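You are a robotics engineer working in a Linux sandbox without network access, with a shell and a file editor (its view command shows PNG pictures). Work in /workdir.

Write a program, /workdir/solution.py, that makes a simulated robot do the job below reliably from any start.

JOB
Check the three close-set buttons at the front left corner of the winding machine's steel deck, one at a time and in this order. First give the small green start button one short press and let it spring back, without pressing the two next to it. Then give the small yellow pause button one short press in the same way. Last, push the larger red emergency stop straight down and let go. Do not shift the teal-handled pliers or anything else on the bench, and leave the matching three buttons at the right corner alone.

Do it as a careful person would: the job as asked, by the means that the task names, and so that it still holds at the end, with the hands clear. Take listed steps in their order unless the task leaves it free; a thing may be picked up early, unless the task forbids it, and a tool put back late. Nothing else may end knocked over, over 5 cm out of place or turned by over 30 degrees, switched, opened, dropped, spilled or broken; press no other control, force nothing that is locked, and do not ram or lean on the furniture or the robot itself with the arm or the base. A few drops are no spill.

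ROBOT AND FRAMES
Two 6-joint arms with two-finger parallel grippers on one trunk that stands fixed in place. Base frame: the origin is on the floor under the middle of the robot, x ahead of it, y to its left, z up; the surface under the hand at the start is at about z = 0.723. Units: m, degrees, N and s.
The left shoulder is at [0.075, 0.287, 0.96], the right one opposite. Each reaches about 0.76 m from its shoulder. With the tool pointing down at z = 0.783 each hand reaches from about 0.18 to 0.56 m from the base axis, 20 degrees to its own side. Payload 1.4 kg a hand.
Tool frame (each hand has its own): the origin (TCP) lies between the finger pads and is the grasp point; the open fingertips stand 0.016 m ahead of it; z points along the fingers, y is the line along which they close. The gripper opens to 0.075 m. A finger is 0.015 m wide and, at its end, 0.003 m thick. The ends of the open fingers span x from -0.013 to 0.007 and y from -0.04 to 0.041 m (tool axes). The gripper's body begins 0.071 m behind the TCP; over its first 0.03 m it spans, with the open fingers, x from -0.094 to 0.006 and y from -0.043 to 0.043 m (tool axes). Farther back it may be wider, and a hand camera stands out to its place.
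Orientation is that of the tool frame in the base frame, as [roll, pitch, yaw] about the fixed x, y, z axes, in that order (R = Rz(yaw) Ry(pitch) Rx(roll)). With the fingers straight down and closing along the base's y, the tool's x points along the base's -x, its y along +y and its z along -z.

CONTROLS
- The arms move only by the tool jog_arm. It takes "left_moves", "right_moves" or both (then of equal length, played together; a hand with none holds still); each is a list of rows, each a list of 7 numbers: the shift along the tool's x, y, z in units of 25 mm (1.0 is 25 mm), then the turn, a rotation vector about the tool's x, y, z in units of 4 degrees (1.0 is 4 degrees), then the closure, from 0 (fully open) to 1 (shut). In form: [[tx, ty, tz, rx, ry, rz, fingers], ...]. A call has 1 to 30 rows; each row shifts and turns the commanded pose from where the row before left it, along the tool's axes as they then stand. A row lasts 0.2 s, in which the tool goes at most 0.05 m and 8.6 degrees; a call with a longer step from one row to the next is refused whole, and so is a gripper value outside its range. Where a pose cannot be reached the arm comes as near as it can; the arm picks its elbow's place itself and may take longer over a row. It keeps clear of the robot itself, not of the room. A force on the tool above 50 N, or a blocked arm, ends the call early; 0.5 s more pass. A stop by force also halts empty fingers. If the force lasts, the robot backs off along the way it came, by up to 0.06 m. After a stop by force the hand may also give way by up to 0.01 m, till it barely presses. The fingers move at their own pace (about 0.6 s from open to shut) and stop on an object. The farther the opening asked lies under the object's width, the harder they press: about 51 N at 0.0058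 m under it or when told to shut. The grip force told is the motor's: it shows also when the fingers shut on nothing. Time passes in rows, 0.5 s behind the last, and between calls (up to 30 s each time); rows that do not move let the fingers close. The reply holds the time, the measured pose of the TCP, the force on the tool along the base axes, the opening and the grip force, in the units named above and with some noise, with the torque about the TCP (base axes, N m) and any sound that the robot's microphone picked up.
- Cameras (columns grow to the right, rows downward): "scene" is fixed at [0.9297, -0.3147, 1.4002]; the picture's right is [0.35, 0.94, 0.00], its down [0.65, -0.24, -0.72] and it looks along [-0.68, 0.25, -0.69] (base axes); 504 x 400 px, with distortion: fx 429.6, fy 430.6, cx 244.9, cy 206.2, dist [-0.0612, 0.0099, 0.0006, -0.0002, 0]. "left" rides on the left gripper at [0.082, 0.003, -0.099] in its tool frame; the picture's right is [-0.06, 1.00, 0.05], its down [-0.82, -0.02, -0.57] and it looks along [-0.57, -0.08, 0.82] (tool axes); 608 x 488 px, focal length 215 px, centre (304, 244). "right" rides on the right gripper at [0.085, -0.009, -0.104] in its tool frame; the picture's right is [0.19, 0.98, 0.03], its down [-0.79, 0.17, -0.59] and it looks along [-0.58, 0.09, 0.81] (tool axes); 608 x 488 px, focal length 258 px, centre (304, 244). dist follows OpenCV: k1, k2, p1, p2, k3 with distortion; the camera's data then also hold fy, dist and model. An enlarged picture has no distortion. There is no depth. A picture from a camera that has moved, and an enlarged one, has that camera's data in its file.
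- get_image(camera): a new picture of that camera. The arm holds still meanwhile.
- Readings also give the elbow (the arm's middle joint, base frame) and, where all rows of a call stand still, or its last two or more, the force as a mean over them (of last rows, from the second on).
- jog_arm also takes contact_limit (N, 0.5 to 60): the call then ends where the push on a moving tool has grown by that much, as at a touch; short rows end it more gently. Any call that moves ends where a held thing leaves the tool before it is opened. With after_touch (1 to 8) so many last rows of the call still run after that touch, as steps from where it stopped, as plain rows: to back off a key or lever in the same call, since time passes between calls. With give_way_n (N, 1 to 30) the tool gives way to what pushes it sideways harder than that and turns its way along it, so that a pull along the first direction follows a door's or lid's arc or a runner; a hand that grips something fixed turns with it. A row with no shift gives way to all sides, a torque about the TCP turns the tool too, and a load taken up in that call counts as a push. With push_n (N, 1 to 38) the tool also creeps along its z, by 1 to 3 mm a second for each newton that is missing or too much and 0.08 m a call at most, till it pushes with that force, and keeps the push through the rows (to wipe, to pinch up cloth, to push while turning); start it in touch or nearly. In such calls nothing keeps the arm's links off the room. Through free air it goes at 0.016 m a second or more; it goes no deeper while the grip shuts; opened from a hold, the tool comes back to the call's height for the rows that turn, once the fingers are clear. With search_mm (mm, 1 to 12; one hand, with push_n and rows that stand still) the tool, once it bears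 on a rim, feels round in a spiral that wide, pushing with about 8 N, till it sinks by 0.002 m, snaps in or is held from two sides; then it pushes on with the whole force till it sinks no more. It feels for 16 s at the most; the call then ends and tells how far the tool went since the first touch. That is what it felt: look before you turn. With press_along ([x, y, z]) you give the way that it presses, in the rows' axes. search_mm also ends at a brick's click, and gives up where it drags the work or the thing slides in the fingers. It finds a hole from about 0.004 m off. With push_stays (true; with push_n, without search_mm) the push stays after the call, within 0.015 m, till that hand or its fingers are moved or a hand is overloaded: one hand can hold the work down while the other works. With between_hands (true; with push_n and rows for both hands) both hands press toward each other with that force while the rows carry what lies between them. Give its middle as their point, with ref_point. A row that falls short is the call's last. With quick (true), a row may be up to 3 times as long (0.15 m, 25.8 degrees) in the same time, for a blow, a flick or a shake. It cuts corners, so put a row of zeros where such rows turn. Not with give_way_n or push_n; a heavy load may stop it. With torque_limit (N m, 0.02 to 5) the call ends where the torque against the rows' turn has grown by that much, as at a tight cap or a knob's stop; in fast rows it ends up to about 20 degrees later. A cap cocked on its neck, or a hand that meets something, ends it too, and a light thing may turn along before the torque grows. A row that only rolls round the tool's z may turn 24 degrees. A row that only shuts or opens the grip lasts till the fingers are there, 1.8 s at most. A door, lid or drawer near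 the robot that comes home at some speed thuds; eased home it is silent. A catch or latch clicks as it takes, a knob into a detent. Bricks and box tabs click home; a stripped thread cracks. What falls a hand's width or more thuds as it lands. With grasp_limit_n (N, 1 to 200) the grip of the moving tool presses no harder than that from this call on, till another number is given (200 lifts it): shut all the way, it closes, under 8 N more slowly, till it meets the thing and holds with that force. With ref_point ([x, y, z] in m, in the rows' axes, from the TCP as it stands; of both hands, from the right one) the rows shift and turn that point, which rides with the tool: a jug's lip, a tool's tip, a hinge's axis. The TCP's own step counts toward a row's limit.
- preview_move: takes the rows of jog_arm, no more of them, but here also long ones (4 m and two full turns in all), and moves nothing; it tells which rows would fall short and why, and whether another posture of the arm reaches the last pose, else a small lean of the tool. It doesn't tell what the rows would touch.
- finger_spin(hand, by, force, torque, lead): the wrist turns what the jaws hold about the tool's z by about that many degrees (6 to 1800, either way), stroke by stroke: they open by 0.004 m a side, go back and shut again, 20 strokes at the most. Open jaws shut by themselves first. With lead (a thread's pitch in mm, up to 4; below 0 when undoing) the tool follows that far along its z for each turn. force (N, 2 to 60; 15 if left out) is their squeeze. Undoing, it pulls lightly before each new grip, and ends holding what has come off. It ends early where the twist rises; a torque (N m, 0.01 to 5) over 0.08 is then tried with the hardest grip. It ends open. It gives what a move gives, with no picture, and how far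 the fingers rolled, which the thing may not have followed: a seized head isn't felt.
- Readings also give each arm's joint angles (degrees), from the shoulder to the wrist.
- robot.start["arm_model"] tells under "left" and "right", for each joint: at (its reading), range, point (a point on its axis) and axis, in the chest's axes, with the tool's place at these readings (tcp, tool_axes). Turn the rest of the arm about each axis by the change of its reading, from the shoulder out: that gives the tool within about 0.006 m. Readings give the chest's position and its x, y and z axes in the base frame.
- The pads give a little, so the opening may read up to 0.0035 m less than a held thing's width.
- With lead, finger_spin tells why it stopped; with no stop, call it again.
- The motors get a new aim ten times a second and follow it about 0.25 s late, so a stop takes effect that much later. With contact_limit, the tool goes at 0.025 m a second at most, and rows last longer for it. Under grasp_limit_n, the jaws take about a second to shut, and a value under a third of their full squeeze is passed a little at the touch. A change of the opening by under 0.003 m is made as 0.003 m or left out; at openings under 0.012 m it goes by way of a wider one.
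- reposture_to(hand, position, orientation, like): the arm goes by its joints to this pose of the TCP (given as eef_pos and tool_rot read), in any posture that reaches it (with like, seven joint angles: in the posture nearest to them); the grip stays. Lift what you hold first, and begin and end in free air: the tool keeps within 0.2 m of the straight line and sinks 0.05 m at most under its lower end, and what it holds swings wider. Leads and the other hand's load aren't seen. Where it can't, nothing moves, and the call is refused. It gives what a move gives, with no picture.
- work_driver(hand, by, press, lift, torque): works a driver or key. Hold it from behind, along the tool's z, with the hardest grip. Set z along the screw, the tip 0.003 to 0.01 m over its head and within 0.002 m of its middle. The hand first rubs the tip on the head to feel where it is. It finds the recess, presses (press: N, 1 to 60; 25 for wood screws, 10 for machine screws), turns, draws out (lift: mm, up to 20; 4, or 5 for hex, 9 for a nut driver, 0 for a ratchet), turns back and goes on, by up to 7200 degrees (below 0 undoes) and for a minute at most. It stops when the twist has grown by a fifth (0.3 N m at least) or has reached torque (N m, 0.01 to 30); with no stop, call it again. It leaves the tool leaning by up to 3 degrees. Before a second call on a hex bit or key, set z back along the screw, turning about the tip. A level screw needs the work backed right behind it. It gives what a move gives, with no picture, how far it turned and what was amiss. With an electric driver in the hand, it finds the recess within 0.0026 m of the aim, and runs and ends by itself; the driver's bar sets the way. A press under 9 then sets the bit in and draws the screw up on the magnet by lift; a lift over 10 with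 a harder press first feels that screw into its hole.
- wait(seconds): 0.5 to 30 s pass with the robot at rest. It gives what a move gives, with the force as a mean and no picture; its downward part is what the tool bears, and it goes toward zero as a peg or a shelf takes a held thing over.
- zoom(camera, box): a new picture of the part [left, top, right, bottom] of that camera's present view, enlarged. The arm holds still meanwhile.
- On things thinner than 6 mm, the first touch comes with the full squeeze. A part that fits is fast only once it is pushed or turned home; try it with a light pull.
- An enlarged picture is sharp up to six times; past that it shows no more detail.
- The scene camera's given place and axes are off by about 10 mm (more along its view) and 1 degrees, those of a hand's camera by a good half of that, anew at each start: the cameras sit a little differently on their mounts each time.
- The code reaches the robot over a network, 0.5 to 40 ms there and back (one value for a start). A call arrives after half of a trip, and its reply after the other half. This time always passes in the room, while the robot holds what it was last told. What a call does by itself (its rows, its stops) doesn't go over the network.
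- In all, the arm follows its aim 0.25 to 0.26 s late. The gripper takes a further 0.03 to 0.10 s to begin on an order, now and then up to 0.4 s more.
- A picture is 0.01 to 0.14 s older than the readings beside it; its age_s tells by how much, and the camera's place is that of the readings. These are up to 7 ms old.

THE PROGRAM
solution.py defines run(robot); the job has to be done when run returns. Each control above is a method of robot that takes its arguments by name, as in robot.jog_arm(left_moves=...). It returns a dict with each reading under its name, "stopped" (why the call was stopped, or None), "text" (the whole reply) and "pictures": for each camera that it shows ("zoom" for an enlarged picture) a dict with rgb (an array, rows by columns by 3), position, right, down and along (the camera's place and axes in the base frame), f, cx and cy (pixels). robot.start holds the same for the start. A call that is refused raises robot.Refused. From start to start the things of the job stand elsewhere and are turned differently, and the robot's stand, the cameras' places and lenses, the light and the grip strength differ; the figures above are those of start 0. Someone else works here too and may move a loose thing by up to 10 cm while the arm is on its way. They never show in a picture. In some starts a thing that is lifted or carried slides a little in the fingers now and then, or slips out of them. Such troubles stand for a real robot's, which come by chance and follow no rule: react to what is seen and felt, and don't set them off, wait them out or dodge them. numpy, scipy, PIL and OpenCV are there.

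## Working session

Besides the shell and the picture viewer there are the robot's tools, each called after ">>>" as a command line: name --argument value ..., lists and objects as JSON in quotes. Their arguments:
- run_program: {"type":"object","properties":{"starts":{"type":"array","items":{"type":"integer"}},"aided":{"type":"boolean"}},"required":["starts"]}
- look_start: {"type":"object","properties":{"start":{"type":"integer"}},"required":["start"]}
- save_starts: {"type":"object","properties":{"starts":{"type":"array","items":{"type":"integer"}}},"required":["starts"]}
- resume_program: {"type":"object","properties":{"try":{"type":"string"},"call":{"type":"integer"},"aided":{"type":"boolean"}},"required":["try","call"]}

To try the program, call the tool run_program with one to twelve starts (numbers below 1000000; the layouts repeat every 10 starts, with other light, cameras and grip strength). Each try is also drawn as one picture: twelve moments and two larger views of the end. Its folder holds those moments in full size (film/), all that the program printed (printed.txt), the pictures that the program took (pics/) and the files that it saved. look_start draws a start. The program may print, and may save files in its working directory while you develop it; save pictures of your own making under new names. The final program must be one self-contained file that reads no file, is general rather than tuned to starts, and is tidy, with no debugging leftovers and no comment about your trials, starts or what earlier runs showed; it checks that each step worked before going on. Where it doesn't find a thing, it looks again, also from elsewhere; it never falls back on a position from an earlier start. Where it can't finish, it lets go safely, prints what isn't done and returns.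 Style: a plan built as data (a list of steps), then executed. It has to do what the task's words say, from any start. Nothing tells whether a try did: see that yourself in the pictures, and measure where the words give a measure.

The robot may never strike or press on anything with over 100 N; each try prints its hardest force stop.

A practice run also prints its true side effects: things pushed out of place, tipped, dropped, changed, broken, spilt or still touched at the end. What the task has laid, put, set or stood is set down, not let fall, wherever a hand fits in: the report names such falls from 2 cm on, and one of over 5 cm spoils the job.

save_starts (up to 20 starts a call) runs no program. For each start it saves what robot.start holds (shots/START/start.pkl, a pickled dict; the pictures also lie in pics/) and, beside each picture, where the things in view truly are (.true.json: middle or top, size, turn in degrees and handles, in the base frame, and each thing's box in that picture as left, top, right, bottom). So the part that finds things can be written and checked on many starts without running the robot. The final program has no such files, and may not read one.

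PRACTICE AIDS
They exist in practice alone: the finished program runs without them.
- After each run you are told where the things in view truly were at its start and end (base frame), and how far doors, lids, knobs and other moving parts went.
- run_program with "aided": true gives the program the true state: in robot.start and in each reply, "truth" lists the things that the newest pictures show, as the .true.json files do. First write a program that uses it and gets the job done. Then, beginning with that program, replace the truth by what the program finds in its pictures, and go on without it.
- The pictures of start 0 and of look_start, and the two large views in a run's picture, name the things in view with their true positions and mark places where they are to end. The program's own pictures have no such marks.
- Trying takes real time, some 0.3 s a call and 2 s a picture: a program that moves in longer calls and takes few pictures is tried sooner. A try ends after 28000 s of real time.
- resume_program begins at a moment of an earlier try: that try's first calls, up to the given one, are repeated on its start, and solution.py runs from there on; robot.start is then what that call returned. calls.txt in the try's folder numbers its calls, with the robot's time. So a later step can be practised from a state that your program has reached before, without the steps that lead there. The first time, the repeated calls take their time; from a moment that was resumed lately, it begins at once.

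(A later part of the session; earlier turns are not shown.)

```bash
cd /workdir && cmp main.py solution.py && echo same && wc -l solution.py && cat solution.py | sed -n 1,400p
```

```text
same
786 solution.py
"""Check the three buttons at the front left corner of the winding machine's deck.

The left hand gives the green and the yellow button one short press each with its shut fingers and
then pushes the red emergency stop down. It aims by its own camera, which sees the fingertip and
the buttons in the same picture.
"""
from contextlib import suppress
from dataclasses import dataclass, field, replace

import cv2
import numpy as np
from scipy.ndimage import gaussian_filter1d
from scipy.optimize import least_squares
from scipy.spatial.transform import Rotation

UP = np.array([0.0, 0.0, 1.0])

# The three buttons at the machine's nominal size. Their frame: the origin lies midway between the
# tops of the small caps, y runs from green to yellow, x toward the red head, z up. The buttons at
# the right corner are the mirror image of these, so they do not fit this model.
BUTTON_TOPS = {
    "green": np.array([0.0, -0.02925, 0.0]),
    "yellow": np.array([0.0, 0.02925, 0.0]),
    "red": np.array([0.0263, 0.0009, 0.0167]),
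}
SMALL_CAP = [(0.0098, 0.0), (0.0111, -0.0013), (0.0111, -0.0031)]  # rings: radius, height
RED_HEAD = [(0.0156, -0.0007), (0.0190, -0.0049), (0.0182, -0.0116), (0.0129, -0.0203)]
BUTTON_RINGS = {"green": SMALL_CAP, "yellow": SMALL_CAP, "red": RED_HEAD}
BUTTON_HUES = {"green": (143.0, 19.0), "yellow": (44.0, 17.0), "red": (354.0, 18.0)}  # middle, spread
BUTTONS_OVER_FLOOR = 0.777  # at the nominal size; it grows and shrinks with the buttons
SCALES = np.array([0.86, 1.14])  # the least and the most that is believable, against the nominal size

# One finger in the tool frame, as lines of (x, distance outward from the pad, z).
FINGER_END = [(0.006, 0.0002, 0.016), (0.006, 0.0011, 0.016)]
FINGER_FLANK = [(0.0060, 0.0019, 0.0145), (0.0063, 0.0063, -0.0108), (0.0066, 0.0183, -0.0400)]
FINGER_BACK = [(-0.0138, 0.0, 0.0130), (-0.0283, 0.0, -0.0080), (-0.0419, 0.0, -0.0300)]
FINGERTIP = np.array([0.003, -0.003, 0.0195])  # the corner of the shut fingers that presses

# Where the fingertip lands on each button: outward along the arm and to its left. On the red head
# the finger's drag must not turn it clockwise, which would release it.
AIM = {"green": (0.0, 0.001), "yellow": (0.0, 0.001), "red": (0.001, -0.002)}
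JOINT_STIFFNESS = np.array([80.0, 80.0, 80.0, 10.0, 10.0, 10.0])  # N m per radian
HOVER_HEIGHT = 0.008  # over a button, before it is pressed
TRAVEL_HEIGHT = 0.045  # over the red head, between buttons
SUNK = 0.002  # a button that stands lower than at rest by this much is down
ELBOW_ROOM = 0.27  # how far the idle right hand keeps from the buttons
FINGERS_DOWN = np.diag([-1.0, 1.0, -1.0])

# High places for the left and the right hand, from which to search when no camera shows the buttons.
LOOKOUTS = [[(0.40, 0.24, 1.02), (0.36, -0.30, 1.02)], [(0.44, 0.10, 1.04), (0.34, -0.22, 1.04)]]


def turn_about_z(angle):
    return Rotation.from_rotvec(angle * UP).as_matrix()


def unit(vectors):
    return vectors / np.linalg.norm(vectors, axis=-1, keepdims=True)


def sample(image, pixels):
    """Values of an image at a table of sub-pixel places."""
    pixels = pixels.astype(np.float32)
    return cv2.remap(image, pixels[..., 0], pixels[..., 1], cv2.INTER_LINEAR, borderMode=cv2.BORDER_REPLICATE)


def peaks(profiles, steps):
    """Place and height of the highest peak of each row."""
    rows = np.arange(len(profiles))
    at = np.argmax(profiles[:, 1:-1], axis=1) + 1
    before, top, after = (profiles[rows, at + k] for k in (-1, 0, 1))
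    shift = np.clip(0.5 * (after - before) / np.maximum(2 * top - before - after, 1e-9), -1, 1)
    return steps[at] + shift * (steps[1] - steps[0]), top


class View:
    """A picture with the pinhole camera that took it."""

    def __init__(self, picture):
        self.rgb = np.ascontiguousarray(picture["rgb"])
        self.size = np.array(self.rgb.shape[1::-1])
        self.position = np.array(picture["position"], float)
        axes = np.array([picture["right"], picture["down"], picture["along"]], float).T
        self.axes = Rotation.from_matrix(axes).as_matrix()
        self.f = float(picture["f"])
        self.centre = np.array([picture["cx"], picture["cy"]], float)

    def to_camera(self, points):
        return (points - self.position) @ self.axes

    def to_base(self, points):
        return self.position + points @ self.axes.T

    def pixels_of(self, camera_points):
        return self.centre + self.f * camera_points[..., :2] / np.maximum(camera_points[..., 2:], 1e-3)

    def project(self, points):
        return self.pixels_of(self.to_camera(points))

    def pixels_per_metre(self, point):
        return self.f / max(self.to_camera(point)[2], 0.02)

    def ray(self, pixel):
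        return self.axes @ np.append((pixel - self.centre) / self.f, 1.0)

    def box(self, middle, share):
        """A box to enlarge, this share of the picture wide."""
        size = self.size * np.clip(share, 1 / 6, 0.9)
        corner = np.clip(middle - size / 2, 0, self.size - size)
        return [int(edge) for edge in (*corner, *(corner + size))]

    def shows(self, pixels, margin=3):
        return np.all((pixels > margin) & (pixels < self.size - 1 - margin), axis=-1)


# ---------------------------------------------------------------- the fingers in the hand camera

@dataclass
class Fingers:
    """Where the tool frame truly lies in the frame of the hand camera."""
    origin: np.ndarray
    axes: np.ndarray
    support: float = 0.0

    def to_camera(self, tool_points):
        return self.origin + tool_points @ self.axes.T

    def outline(self, view):
        """The shut fingers in a picture, as a polygon with some margin."""
        side = np.array([(0.006, 0.0030, 0.0175), (0.006, 0.0072, -0.010), (0.006, 0.0270, -0.059)])
        return view.pixels_of(self.to_camera(np.vstack([side, side[::-1] * [1, -1, 1]])))


def finger_edges(gap):
    """Points on the outline of both fingers at this opening, and the outline's direction there."""
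    lines = [(FINGER_END, 4), (FINGER_FLANK, 14)] + ([(FINGER_BACK, 8)] if gap > 0.05 else [])
    points, directions = [], []
    for side in (-1, 1):
        for corners, count in lines:
            corners = (np.array(corners) + [0, gap / 2, 0]) * [1, side, 1]
            for a, b in zip(corners, corners[1:]):
                points += [a + (b - a) * t for t in np.linspace(0.06, 0.94, count)]
                directions += [unit(b - a)] * count
    return np.array(points), np.array(directions)


def fit_fingers(open_view, gap, shut_view, told):
    """Correct the told place of the tool by what changes between two pictures as the fingers shut."""
    view = shut_view
    logs = [np.log(v.rgb.astype(np.float32).mean(axis=2) + 12) for v in (open_view, shut_view)]
    change = cv2.GaussianBlur(logs[0] - logs[1], (0, 0), 1.2)
    slope = np.dstack([cv2.Sobel(change, cv2.CV_32F, dx, 1 - dx, scale=1 / 8) for dx in (1, 0)])
    points, directions = (np.vstack(both) for both in zip(finger_edges(gap), finger_edges(0.0)))

    def outline(fingers):
        pixels = view.pixels_of(fingers.to_camera(points))
        along = unit(view.pixels_of(fingers.to_camera(points + 1e-4 * directions)) - pixels)
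        return pixels, along[:, ::-1] * [1, -1]

    def moved(x):
        return Fingers(told.origin + x[:3], Rotation.from_rotvec(x[3:]).as_matrix() @ told.axes)

    normals = outline(told)[1]
    across = np.arange(-0.016, 0.0161, 0.0007)
    best_score, x = -1.0, np.zeros(6)
    for depth in np.arange(-0.03, 0.0301, 0.002):
        shifts = np.stack(np.meshgrid(across, across, [depth]), axis=-1).reshape(-1, 3)
        slopes = sample(slope, view.pixels_of(told.to_camera(points) + shifts[:, None]))
        scores = np.minimum(np.abs(np.einsum("kij,ij->ki", slopes, normals)), 0.07).mean(axis=1)
        if scores.max() > best_score:
            best_score, x[:3] = scores.max(), shifts[np.argmax(scores)]

    spread = np.array([0.01, 0.01, 0.01, 0.008, 0.008, 0.008])
    for reach in (4.0, 3.0, 2.5):
        pixels, normals = outline(moved(x))
        steps = np.linspace(-reach, reach, 17)
        slopes = sample(slope, pixels[:, None] + steps[:, None] * normals[:, None])
        offset, strength = peaks(np.abs(np.einsum("ikj,ij->ik", slopes, normals)), steps)
        edges = pixels + offset[:, None] * normals
        weight = np.clip((strength - 0.02) / 0.06, 0, 1)

        def misses(x):
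            return np.sum((view.pixels_of(moved(x).to_camera(points)) - edges) * normals, axis=1)

        x = least_squares(lambda x: np.append(weight * misses(x) / 0.6, x / spread), x,
                          loss="soft_l1", x_scale=spread).x
    return replace(moved(x), support=float(np.mean((np.abs(misses(x)) < 0.9) & (strength > 0.025))))


# ---------------------------------------------------------------- the buttons in a picture

@dataclass
class Cluster:
    """The three buttons as one picture shows them; the tilt takes up the camera's error."""
    origin: np.ndarray
    yaw: float
    scale: float
    tilt: np.ndarray = field(default_factory=lambda: np.zeros(2))
    sunk: dict = field(default_factory=lambda: dict.fromkeys(BUTTON_TOPS, 0.0))
    support: dict = field(default_factory=dict)

    @property
    def axes(self):
        return Rotation.from_rotvec(np.append(self.tilt, 0.0)).as_matrix() @ turn_about_z(self.yaw)

    def place(self, name, points=0.0):
        """Points given from the top of one button, in the base frame."""
        return self.origin + self.scale * (BUTTON_TOPS[name] - self.sunk[name] * UP + points) @ self.axes.T

    @property
    def quality(self):
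        return sum(self.support.values())

    @property
    def trusted(self):
        return self.support["red"] >= 0.5 and self.quality >= 1.4

    @property
    def clear(self):
        return self.quality >= 2.1


def ring_points(name):
    angle = np.linspace(0, 2 * np.pi, 96, endpoint=False)
    return np.vstack([np.column_stack([r * np.cos(angle), r * np.sin(angle), np.full_like(angle, z)])
                      for r, z in BUTTON_RINGS[name]])


def colour_maps(rgb):
    """For each button, how strongly every pixel has its colour, with the colour cast taken out."""
    image = cv2.GaussianBlur(rgb.astype(np.float32), (0, 0), 0.8)
    top, low = image.max(axis=2), image.min(axis=2)
    grey = (top - low < 0.25 * top) & (top > 60) & (top < 245)
    if grey.sum() > 200:
        cast = np.median(image[grey] / image[grey].mean(axis=1, keepdims=True), axis=0)
        image = image / cast
    r, g, b = np.moveaxis(image / (image.max(axis=2, keepdims=True) + 25), 2, 0)
    x, y = r - (g + b) / 2, (g - b) * np.sqrt(0.75)
    hue, vivid = np.degrees(np.arctan2(y, x)), np.hypot(x, y)
    maps = {}
    for name, (middle, spread) in BUTTON_HUES.items():
        off = np.abs((hue - middle + 180) % 360 - 180)
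        maps[name] = (vivid * np.clip((spread + 8 - off) / 8, 0, 1)).astype(np.float32)
    return maps


def blobs(colour_map):
    """Middle and radius of the roundish patches of a colour, the most vivid first."""
    found = []
    for level in (0.42, 0.27, 0.14):
        mask = cv2.morphologyEx((colour_map > level).astype(np.uint8), cv2.MORPH_CLOSE, np.ones((3, 3), np.uint8))
        for contour in cv2.findContours(mask, cv2.RETR_EXTERNAL, cv2.CHAIN_APPROX_SIMPLE)[0]:
            middle, radius = cv2.minEnclosingCircle(contour)
            middle, area = np.array(middle), cv2.contourArea(contour)
            known = any(np.linalg.norm(middle - m) + abs(radius - r) < 0.2 * r + 1 for m, r in found)
            if area > max(6, 0.25 * np.pi * radius ** 2) and not known:
                found.append((middle, radius))
    return found


def guess_clusters(view, maps, scale):
    """Rough poses, one for each red patch with a green or yellow one at the right distance from it."""
    small = [(name, *blob) for name in ("green", "yellow") for blob in blobs(maps[name])[:36]]
    guesses = []
    for red_pixel, red_radius in blobs(maps["red"])[:36]:
        for name, pixel, radius in small:
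            red_ray, ray = view.ray(red_pixel), view.ray(pixel)
            if max(red_ray[2], ray[2]) > -0.15 or not 0.25 < radius / red_radius < 1.1:
                continue
            if not 0.6 < np.linalg.norm(pixel - red_pixel) / red_radius < 4.0:
                continue
            red_middle = BUTTON_TOPS["red"] - 0.005 * UP
            link = scale * (BUTTON_TOPS[name] - 0.001 * UP - red_middle)
            red_ray, ray = red_ray / -red_ray[2], ray / -ray[2]
            a, b = (ray - red_ray)[:2], -link[2] * ray[:2]
            roots = np.roots([a @ a, 2 * a @ b, b @ b - link[:2] @ link[:2]])
            drop = roots.real.max()
            seen = drop * a + b
            yaw = np.arctan2(link[0] * seen[1] - link[1] * seen[0], link[:2] @ seen)
            red_place = view.position + drop * red_ray
            size = red_radius / view.pixels_per_metre(red_place) / (scale * RED_HEAD[1][0])
            if drop > 0.03 and abs(yaw) < np.radians(50) and 0.65 < size < 1.7:
                guesses.append(Cluster(red_place - scale * turn_about_z(yaw) @ red_middle, yaw, scale))

    def colour_under(cluster):
        return sum(np.sqrt(sample(maps[name], view.project(cluster.place(name, 0.6 * ring_points(name)))[None]).mean())
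                   for name in BUTTON_TOPS)

    return sorted(guesses, key=colour_under, reverse=True)


def inside(polygon, pixels, margin=0.0):
    polygon = polygon.astype(np.float32)
    return np.array([cv2.pointPolygonTest(polygon, (float(u), float(v)), True) > -margin for u, v in pixels])


def find_rims(view, maps, cluster, reach, cover):
    """For each button: model points of its outline, their normals, and the colour edges near them."""
    angle = np.linspace(0, 2 * np.pi, 40, endpoint=False)
    normals = np.column_stack([np.cos(angle), np.sin(angle)])
    red_hull = cv2.convexHull(view.project(cluster.place("red", ring_points("red"))).astype(np.float32))
    rims = {}
    for name in BUTTON_TOPS:
        points = ring_points(name)
        pixels = view.project(cluster.place(name, points))
        outermost = np.argmax(pixels @ normals.T, axis=0)
        points, pixels = points[outermost], pixels[outermost]
        millimetre = 0.001 * view.pixels_per_metre(cluster.place(name))
        steps = np.linspace(-1, 1, 41) * max(1000 * reach * millimetre, 4.0)
        profile = sample(maps[name], pixels[:, None] + steps[:, None] * normals[:, None])
        profile = np.maximum.accumulate(profile[:, ::-1], axis=1)[:, ::-1]
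        offset, _ = peaks(-gaussian_filter1d(profile, 1.0 / (steps[1] - steps[0]), axis=1, order=1), steps)
        weight = np.clip((profile[:, 0] - profile[:, -1] - 0.05) / 0.15, 0, 1) * view.shows(pixels)
        if name != "red":
            weight *= ~inside(red_hull, pixels, 0.7 * millimetre)
        if cover is not None:
            weight *= ~inside(cover, pixels)
        rims[name] = (points, normals, pixels + offset[:, None] * normals, weight, max(millimetre, 1.5))
    return rims


def refine_cluster(view, maps, guess, yaw_spread, tilt_spread, cover=None, loose=None):
    """Fit the buttons' outlines to the colour edges; the loose button may also have sunk."""
    def posed(x):
        sunk = {**guess.sunk, loose: guess.sunk[loose] + x[6]} if loose else guess.sunk
        return replace(guess, origin=guess.origin + x[:3], yaw=guess.yaw + x[3], tilt=guess.tilt + x[4:6], sunk=sunk)

    def misses(x):
        cluster = posed(x)
        return {name: np.sum((view.project(cluster.place(name, points)) - edges) * normals, axis=1) / millimetre
                for name, (points, normals, edges, _, millimetre) in rims.items()}

    def cost(x):
        errors = np.concatenate([miss * rims[name][3] for name, miss in misses(x).items()]) / tolerance
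        return np.append(np.sign(errors) * np.sqrt(np.log1p(errors ** 2)), x / spread)

    spread = np.array([0.05, 0.05, 0.05, yaw_spread, tilt_spread, tilt_spread, 0.01])
    x = np.zeros(7)
    for reach in (0.006, 0.004, 0.002, 0.0015):
        tolerance = 270 * reach
        rims = find_rims(view, maps, posed(x), reach, cover)
        x = least_squares(cost, x, x_scale=spread, max_nfev=12).x
    support = {name: float(np.mean((np.abs(miss) < 0.6) & (rims[name][3] > 0.3))) for name, miss in misses(x).items()}
    return replace(posed(x), support=support)


def best_fit(fits):
    """The first clear one of these fits, else the best that can be trusted, else None."""
    trusted = []
    for fit in fits:
        if fit.trusted:
            trusted.append(fit)
            if fit.clear:
                break
    return max(trusted, key=lambda fit: fit.quality, default=None)


def find_cluster(view, scale, tilt_spread, cover=None):
    """The left three buttons in a picture, or None."""
    maps = colour_maps(view.rgb)
    return best_fit(refine_cluster(view, maps, guess, 0.2, tilt_spread, cover)
                    for guess in guess_clusters(view, maps, scale)[:4])


def follow_cluster(view, known, cover, loose=None):
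    """The buttons in a picture taken near the one that showed them last, or None."""
    maps = colour_maps(view.rgb)

    def guesses():
        yield known
        for guess in guess_clusters(view, maps, known.scale)[:3]:
            yield replace(known, origin=known.origin + guess.place("red") - known.place("red"))

    fits = (refine_cluster(view, maps, guess, 0.01, 0.01, cover, loose) for guess in guesses())
    return best_fit(fit for fit in fits if np.linalg.norm(fit.origin - known.origin) < 0.02)


def likely_spots(view):
    """Boxes around the red patches of a whole picture, first those with green and yellow beside them."""
    maps = colour_maps(view.rgb)
    rows, columns = np.indices(maps["red"].shape)
    spots = []
    for pixel, radius in blobs(maps["red"]):
        ray = view.ray(pixel)
        if ray[2] > -0.1:
            continue
        depths = (view.position[2] - BUTTONS_OVER_FLOOR * SCALES) / -ray[2]
        least, most = view.f * RED_HEAD[1][0] / np.maximum(depths, 0.05)
        if 0.5 * least < radius < 1.8 * most + 1:
            near = np.hypot(columns - pixel[0], rows - pixel[1]) < 3 * radius
            shown = [np.sort(colour[near])[-max(2, int(0.2 * radius ** 2))] for colour in maps.values()]
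            spots.append((np.prod(np.minimum(shown, 0.45) + 0.04), pixel, max(radius, least)))
    taken, boxes = [], []
    for _, pixel, radius in sorted(spots, key=lambda spot: -spot[0]):
        if all(np.linalg.norm(pixel - other) > radius for other in taken):
            taken.append(pixel)
            boxes.append(view.box(pixel, 7.5 * radius / view.size[1]))
    return boxes
```

```bash
cd /workdir && sed -n 400,800p solution.py
```

```text
# ---------------------------------------------------------------- moving an arm

class Unfinished(Exception):
    """A step did not work."""


class Kinematics:
    """The chain of one arm's turning joints, in the base frame."""

    def __init__(self, start, side):
        model = start["arm_model"][side]
        chest_axes, chest = np.array(start["chest axes"]), np.array(start["chest position"])
        self.turning = np.linalg.norm(model["axis"], axis=1) > 0.5
        self.rest = np.array(model["at"])[self.turning]
        self.low, self.high = np.array(model["range"])[self.turning].T
        self.points = chest + np.array(model["point"])[self.turning] @ chest_axes
        self.axes = unit(np.array(model["axis"])[self.turning] @ chest_axes)
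        self.tcp = chest + np.array(model["tcp"]) @ chest_axes
        self.tool_axes = Rotation.from_matrix((np.array(model["tool_axes"]) @ chest_axes).T).as_matrix()

    def forward(self, angles):
        """The tool's position and axes, and a point and the axis of each joint."""
        turn, shift, points, axes = np.eye(3), np.zeros(3), [], []
        joint_turns = Rotation.from_rotvec(self.axes * np.radians(angles - self.rest)[:, None]).as_matrix()
        for point, axis, joint_turn in zip(self.points, self.axes, joint_turns):
            points.append(turn @ point + shift)
            axes.append(turn @ axis)
            shift, turn = shift + turn @ (point - joint_turn @ point), turn @ joint_turn
        return turn @ self.tcp + shift, turn @ self.tool_axes, np.array(points), np.array(axes)

    def reaches_easily(self, position, axes):
        """Whether the tool gets to this pose with a bent elbow and no joint near its end."""
        def miss(angles):
            at, at_axes, _, _ = self.forward(angles)
            return np.append(at - position, 0.2 * Rotation.from_matrix(at_axes @ axes.T).as_rotvec()) * 1000

        low, high = self.low + 8, self.high - 8
        fit = least_squares(miss, np.clip(self.rest, low + 1, high - 1), bounds=(low, high), max_nfev=25)
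        shoulder, elbow, wrist = self.forward(fit.x)[2][1:4]
        bend = np.degrees(np.arccos(np.clip(unit(elbow - shoulder) @ unit(wrist - elbow), -1, 1)))
        return np.linalg.norm(fit.fun) < 0.5 and bend > 34


class Arm:
    """One arm, with the pose that it was last told to take."""

    def __init__(self, robot, side):
        self.robot, self.side, self.reading = robot, side, robot.start
        self.kinematics = Kinematics(robot.start, side)
        self.position, self.axes = self.measured_pose()
        self.closure = 0.0
        self.camera = View(robot.start["pictures"][side])
        self.told_fingers = Fingers(self.camera.to_camera(self.position), self.camera.axes.T @ self.axes)

    def read(self, name):
        return np.array(self.reading[f"{self.side}_{name}"], float)

    def measured_pose(self):
        return self.read("eef_pos"), Rotation.from_euler("xyz", self.read("tool_rot"), degrees=True).as_matrix()

    def measured_tip(self):
        position, axes = self.measured_pose()
        return position + axes @ FINGERTIP

    def box_around(self, points):
        """The part of the hand camera's present picture that should hold these points."""
        position, axes = self.measured_pose()
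        pixels = self.camera.pixels_of(self.told_fingers.to_camera((points - position) @ axes))
        share = np.max(np.ptp(pixels, axis=0) / self.camera.size) + 0.25
        return self.camera.box((pixels.min(axis=0) + pixels.max(axis=0)) / 2, share)

    def pose_at(self, tip, axes=None):
        axes = self.axes if axes is None else axes
        return tip - axes @ FINGERTIP, axes

    def shifted(self, shift):
        return self.position + shift, self.axes

    def pressing(self, touch, force):
        """The pose to command so that the soft joints, held at the touch, press down with this force."""
        angles = self.read("joint angles")[self.kinematics.turning]
        position, axes, joint_points, joint_axes = self.kinematics.forward(angles)
        push = force * (0.4 * axes[:, 2] * [1, 1, 0] - UP)  # a little along the fingers, to spare the wrist
        torques = np.cross(joint_axes, position + axes @ FINGERTIP - joint_points) @ push
        bent_position, bent_axes, _, _ = self.kinematics.forward(angles + np.degrees(torques / JOINT_STIFFNESS))
        return touch[0] + bent_position - position, bent_axes @ axes.T @ touch[1]

    def play(self, poses, step=0.048, rest=0, quick=False):
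        """Go through the poses in one call, at most a step in a row; tell why it stopped, if it did."""
        rows, position, axes = [], self.position, self.axes
        for goal, goal_axes in poses:
            turn = Rotation.from_matrix(axes.T @ goal_axes).as_rotvec()
            length = max(np.linalg.norm(goal - position) / step, np.degrees(np.linalg.norm(turn)) / 8.3)
            count = int(length / (3 if quick else 1)) + 1
            shift = (goal - position) / count
            for _ in range(count):
                rows.append(np.r_[axes.T @ shift / 0.025, np.degrees(turn / count) / 4, self.closure].tolist())
                position, axes = position + shift, axes @ Rotation.from_rotvec(turn / count).as_matrix()
        rows += [[0.0] * 6 + [self.closure]] * rest
        self.reading = self.robot.jog_arm(**{f"{self.side}_moves": rows}, quick=quick)
        fell_short = self.reading["stopped"] or "out of reach" in self.reading["text"]
        self.position, self.axes = self.measured_pose() if fell_short else (position, axes)
        return self.reading["stopped"]

    def move(self, *poses, step=0.03, rest=1):
        """A move through free air."""
        stopped = self.play(poses, step, rest)
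        if stopped:
            raise Unfinished(f"the {self.side} arm met something: {stopped}")
        if np.linalg.norm(self.read("eef_pos") - self.position) > 0.05:
            raise Unfinished(f"the {self.side} arm did not get where it was sent")

    def set_fingers(self, closure):
        self.closure = closure
        for _ in range(3):
            self.move(rest=4)
            gap = float(self.read("finger_gap"))
            if gap < 0.002 if closure else gap > 0.07:
                return gap
        raise Unfinished(f"the {self.side} fingers do not move as told")

    def heard_click(self):
        return any(line.startswith("heard") and "click" in line for line in self.reading["text"].splitlines())


# ---------------------------------------------------------------- the job

class Job:
    """The steps of the job, and what they have found out so far."""

    def __init__(self, robot):
        self.robot = robot
        self.left, self.right = Arm(robot, "left"), Arm(robot, "right")
        self.cluster = None  # the buttons, as last seen
        self.view = None  # the last picture of the left hand's camera
        self.fingers = None
        self.heading = None  # outward along the left arm, to its left, up
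        self.working_axes = None  # of the left tool
        self.size_clues = []

    # Looking

    def enlarge(self, camera, box):
        return View(self.robot.zoom(camera=camera, box=box)["pictures"]["zoom"])

    def look_at_buttons(self):
        """Take a picture of the buttons with the left hand's camera; give what the fingers hide of it."""
        outlines = np.vstack([self.cluster.place(name, ring_points(name)) for name in BUTTON_TOPS])
        self.view = self.enlarge("left", self.left.box_around(outlines))
        return self.fingers.outline(self.view) if self.fingers else None

    def adopt(self, view, cluster):
        """Take a sighting for true; a picture leaves the size open, the height over the floor settles it."""
        way = (cluster.origin - view.position) / cluster.scale
        self.size_clues.append((BUTTONS_OVER_FLOOR - way[2], view.position[2]))
        nominal, actual = np.array(self.size_clues).T
        scale = nominal @ actual / (nominal @ nominal)
        self.cluster = replace(cluster, origin=view.position + scale * way, scale=scale)

    def search(self):
        """Look for the buttons with every camera; tell whether they were found."""
        sightings = []
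        for camera, tilt_spread in (("scene", 0.02), ("left", 0.07), ("right", 0.07)):
            for box in likely_spots(View(self.robot.get_image(camera=camera)["pictures"][camera]))[:5]:
                view = self.enlarge(camera, box)
                cluster = find_cluster(view, 1.0, tilt_spread)
                if cluster is None or min(cluster.support.values()) < 0.25:
                    continue
                scale = view.position[2] / (BUTTONS_OVER_FLOOR + view.position[2] - cluster.origin[2])
                if SCALES[0] < scale < SCALES[1]:
                    if cluster.clear:
                        self.adopt(view, cluster)
                        return True
                    sightings.append((view, cluster))
        if sightings:
            self.adopt(*max(sightings, key=lambda sighting: sighting[1].quality))
        return bool(sightings)

    def sight_afresh(self):
        """Find the buttons in the hand camera, where they are known only roughly."""
        cover = self.look_at_buttons()
        cluster = find_cluster(self.view, self.cluster.scale, 0.07, cover)
        found = cluster is not None and np.linalg.norm(cluster.origin - self.cluster.origin) < 0.1
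        if found:
            self.adopt(self.view, cluster)
        return found

    def sight_again(self, loose=None):
        cover = self.look_at_buttons()
        cluster = follow_cluster(self.view, self.cluster, cover, loose)
        self.cluster = cluster or self.cluster
        return cluster is not None

    def look_around(self, seen, complaint="the hand camera does not show the buttons"):
        """Look from where the hand is, then from other places over the buttons, till it is seen."""
        if seen():
            return
        for shift in ((0.0, 0.0, 0.02), (-0.04, 0.03, 0.03), (-0.01, 0.07, 0.05), (-0.06, 0.0, 0.01)):
            self.left.move(self.upright_pose(self.over("red") + self.heading @ shift), rest=2)
            if seen():
                return
        raise Unfinished(complaint)

    def tip_offset(self, name):
        """From the aim on a button to the fingertip, as the last picture has it."""
        tip = self.view.to_base(self.fingers.to_camera(FINGERTIP))
        return turn_about_z(self.cluster.yaw) @ self.cluster.axes.T @ (tip - self.aim(name))

    # Places and poses

    def aim(self, name):
        return self.cluster.place(name) + self.heading @ [*AIM[name], 0.0]

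    def over(self, name):
        return np.append(self.aim(name)[:2], self.cluster.place("red")[2] + TRAVEL_HEIGHT)

    def most_upright(self, tips_for):
        """The least leaning tool axes that reach the places given for them, the camera on the free side."""
        for lean in range(0, 66, 2):
            turn = Rotation.from_euler("YXZ", [-lean, -13, -85], degrees=True).as_matrix()
            axes = self.heading @ turn @ FINGERS_DOWN
            if all(self.left.kinematics.reaches_easily(*self.left.pose_at(tip, axes)) for tip in tips_for(axes)):
                return axes
        raise Unfinished("the buttons are out of the left arm's reach")

    def upright_pose(self, tip, also_reaching=()):
        return self.left.pose_at(tip, self.most_upright(lambda axes: [tip, *also_reaching]))

    def waiting_pose(self):
        return self.upright_pose(self.cluster.place("green") + [-0.08, 0.12, 0.16], [self.over("red")])

    def viewing_pose(self, beyond):
        """The pose in which the hand camera sees the fingertip before a spot this far from the red head."""
        told = self.left.told_fingers

        def tip_for(axes):
            line_of_sight = axes @ told.axes.T @ told.to_camera(FINGERTIP)
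            return self.cluster.place("red") + beyond + 0.08 * line_of_sight / line_of_sight[2]

        axes = self.most_upright(lambda axes: [tip_for(axes), self.over("red")])
        return self.left.pose_at(tip_for(axes), axes)

    def lifted_pose(self, name):
        return self.left.pose_at(self.over(name), self.working_axes)

    # Parts of a press

    def home_in(self, name):
        """Bring the fingertip just over a button; give the pose to command for touching it."""
        arm = self.left
        top = arm.measured_tip() - self.tip_offset(name)
        way = [np.append(top[:2], self.over(name)[2])] + [top + height * UP for height in (0.03, 0.022, 0.017)]
        arm.move(*(arm.pose_at(tip, self.working_axes) for tip in way))
        for tolerance in np.minimum(np.linspace(0.002, 0.006, 11), 0.0045):
            self.sight_again()
            offset = self.tip_offset(name)
            aside, height = np.linalg.norm(offset[:2]), offset[2]
            if aside < tolerance and height < HOVER_HEIGHT + 0.004:
                return arm.shifted(-(max(height, 0.0) + 0.002) * UP)
            arm.move(arm.shifted((HOVER_HEIGHT + aside / 2) * UP - offset), step=0.006)
        raise Unfinished(f"the fingertip does not settle over the {name} button")

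    def push_till_click(self, touch):
        """Raise the push step by step till it clicks, and one step more; give the way back to the touch."""
        arm = self.left
        ramp = [arm.pressing(touch, force) for force in np.arange(0.0, 38.0, 2.5)]
        for level, pose in enumerate(ramp):
            clicked = arm.heard_click()
            if arm.play([pose], step=0.012):
                return []
            if clicked:
                break
        return ramp[:level:2][::-1]

    # Steps

    def find_buttons(self):
        for places in ((), *LOOKOUTS):
            for arm, tip in zip((self.left, self.right), np.array(places)):
                axes = Rotation.from_euler("y", -42, degrees=True).as_matrix() @ FINGERS_DOWN
                arm.move(arm.pose_at(np.append(arm.measured_tip()[:2], tip[2]), axes), arm.pose_at(tip, axes))
            if self.search():
                outward = self.cluster.origin - self.left.kinematics.points[0]
                self.heading = turn_about_z(np.arctan2(outward[1], outward[0]))
                return
        raise Unfinished("no camera shows the three buttons")

    def make_room(self):
        ahead, aside, _ = self.cluster.origin - self.right.position
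        lacking = np.sqrt(max(ELBOW_ROOM ** 2 - ahead ** 2, 0.0)) - aside
        if lacking > 0.01:
            self.right.move(self.right.shifted([0.0, -lacking, 0.0]))

    def bring_hand(self):
        arm = self.left
        arm.move(arm.shifted(max(self.cluster.origin[2] + 0.12 - arm.measured_tip()[2], 0.0) * UP))
        arm.move(self.waiting_pose())
        arm.move(self.viewing_pose((0.0, 0.0, 0.0)), rest=2)
        self.look_around(self.sight_afresh)

    def learn_fingertip(self):
        """Watch the fingers shut in front of the bright deck."""
        arm, fits = self.left, []
        box = arm.camera.box(arm.camera.size / 2, 0.5)
        for beyond in ((0.03, -0.01, 0.0), (0.05, 0.01, 0.0), (0.0, 0.02, 0.0)):
            arm.move(self.viewing_pose(beyond), rest=2)
            gap = arm.set_fingers(0.0)
            open_view = self.enlarge("left", box)
            arm.set_fingers(1.0)
            fits.append(fit_fingers(open_view, gap, self.enlarge("left", box), arm.told_fingers))
            if fits[-1].support >= 0.6:
                break
        self.fingers = max(fits, key=lambda fit: fit.support)
        if self.fingers.support < 0.4:
            raise Unfinished("the hand camera does not show the fingers clearly")

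    def look_closely(self):
        tips = [place(name) for place in (self.over, self.aim) for name in BUTTON_TOPS]
        self.working_axes = self.most_upright(lambda axes: tips)
        self.left.move(self.lifted_pose("green"), rest=2)
        self.look_around(self.sight_afresh)

    def short_press(self, name):
        """Press and let go in one call, so that the button is down for less than a second."""
        arm = self.left
        for force in (18.0, 26.0):
            touch = self.home_in(name)
            stroke = [arm.pressing(touch, share * force) for share in (0.0, 0.0, 0.25, 0.6, 1.0, 1.0, 0.0)]
            stopped = arm.play(stroke + [self.lifted_pose(name)], rest=2, quick=True)
            clicked = arm.heard_click()
            if stopped:
                arm.move(self.lifted_pose(name))
            self.look_around(lambda: self.sight_again(loose=name) and self.cluster.sunk[name] < SUNK,
                             f"the {name} button is not seen to have sprung back")
            self.cluster.sunk[name] = 0.0
            if clicked:
                return
        raise Unfinished(f"the {name} button did not click")

    def push_down(self, name):
        arm = self.left
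        for _ in range(3):
            way_back = self.push_till_click(self.home_in(name))
            if arm.play(way_back + [self.lifted_pose(name)], rest=2):
                arm.move(self.lifted_pose(name))
            self.look_around(lambda: self.sight_again(loose=name))
            if self.cluster.sunk[name] > SUNK:
                return
        raise Unfinished(f"the {name} button does not stay down")

    def withdraw(self):
        self.left.move(self.waiting_pose())

    def let_go(self):
        """Take the left hand straight up, away from whatever it is near."""
        if self.cluster is not None:
            position, axes = self.left.measured_pose()
            rise = max(self.cluster.origin[2] + 0.12 - position[2], 0.0)
            self.left.play([(position, axes), (position + rise * UP, axes)])


PLAN = [
    ("find the three buttons at the left corner", Job.find_buttons),
    ("move the right hand out of the way", Job.make_room),
    ("bring the left hand to the buttons", Job.bring_hand),
    ("find the fingertip in the hand camera", Job.learn_fingertip),
    ("look at the buttons from close by", Job.look_closely),
    ("give the green start button one short press", Job.short_press, "green"),
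    ("give the yellow pause button one short press", Job.short_press, "yellow"),
    ("push the red emergency stop down and let go", Job.push_down, "red"),
    ("take the hand clear", Job.withdraw),
]


def run(robot):
    job = Job(robot)
    for number, (title, action, *arguments) in enumerate(PLAN):
        try:
            action(job, *arguments)
        except (Unfinished, robot.Refused) as trouble:
            print(f"Stopped: {trouble}.")
            print("Not done: " + "; ".join(step[0] for step in PLAN[number:]) + ".")
            with suppress(robot.Refused):
                job.let_go()
            return
    print("Done.")
```

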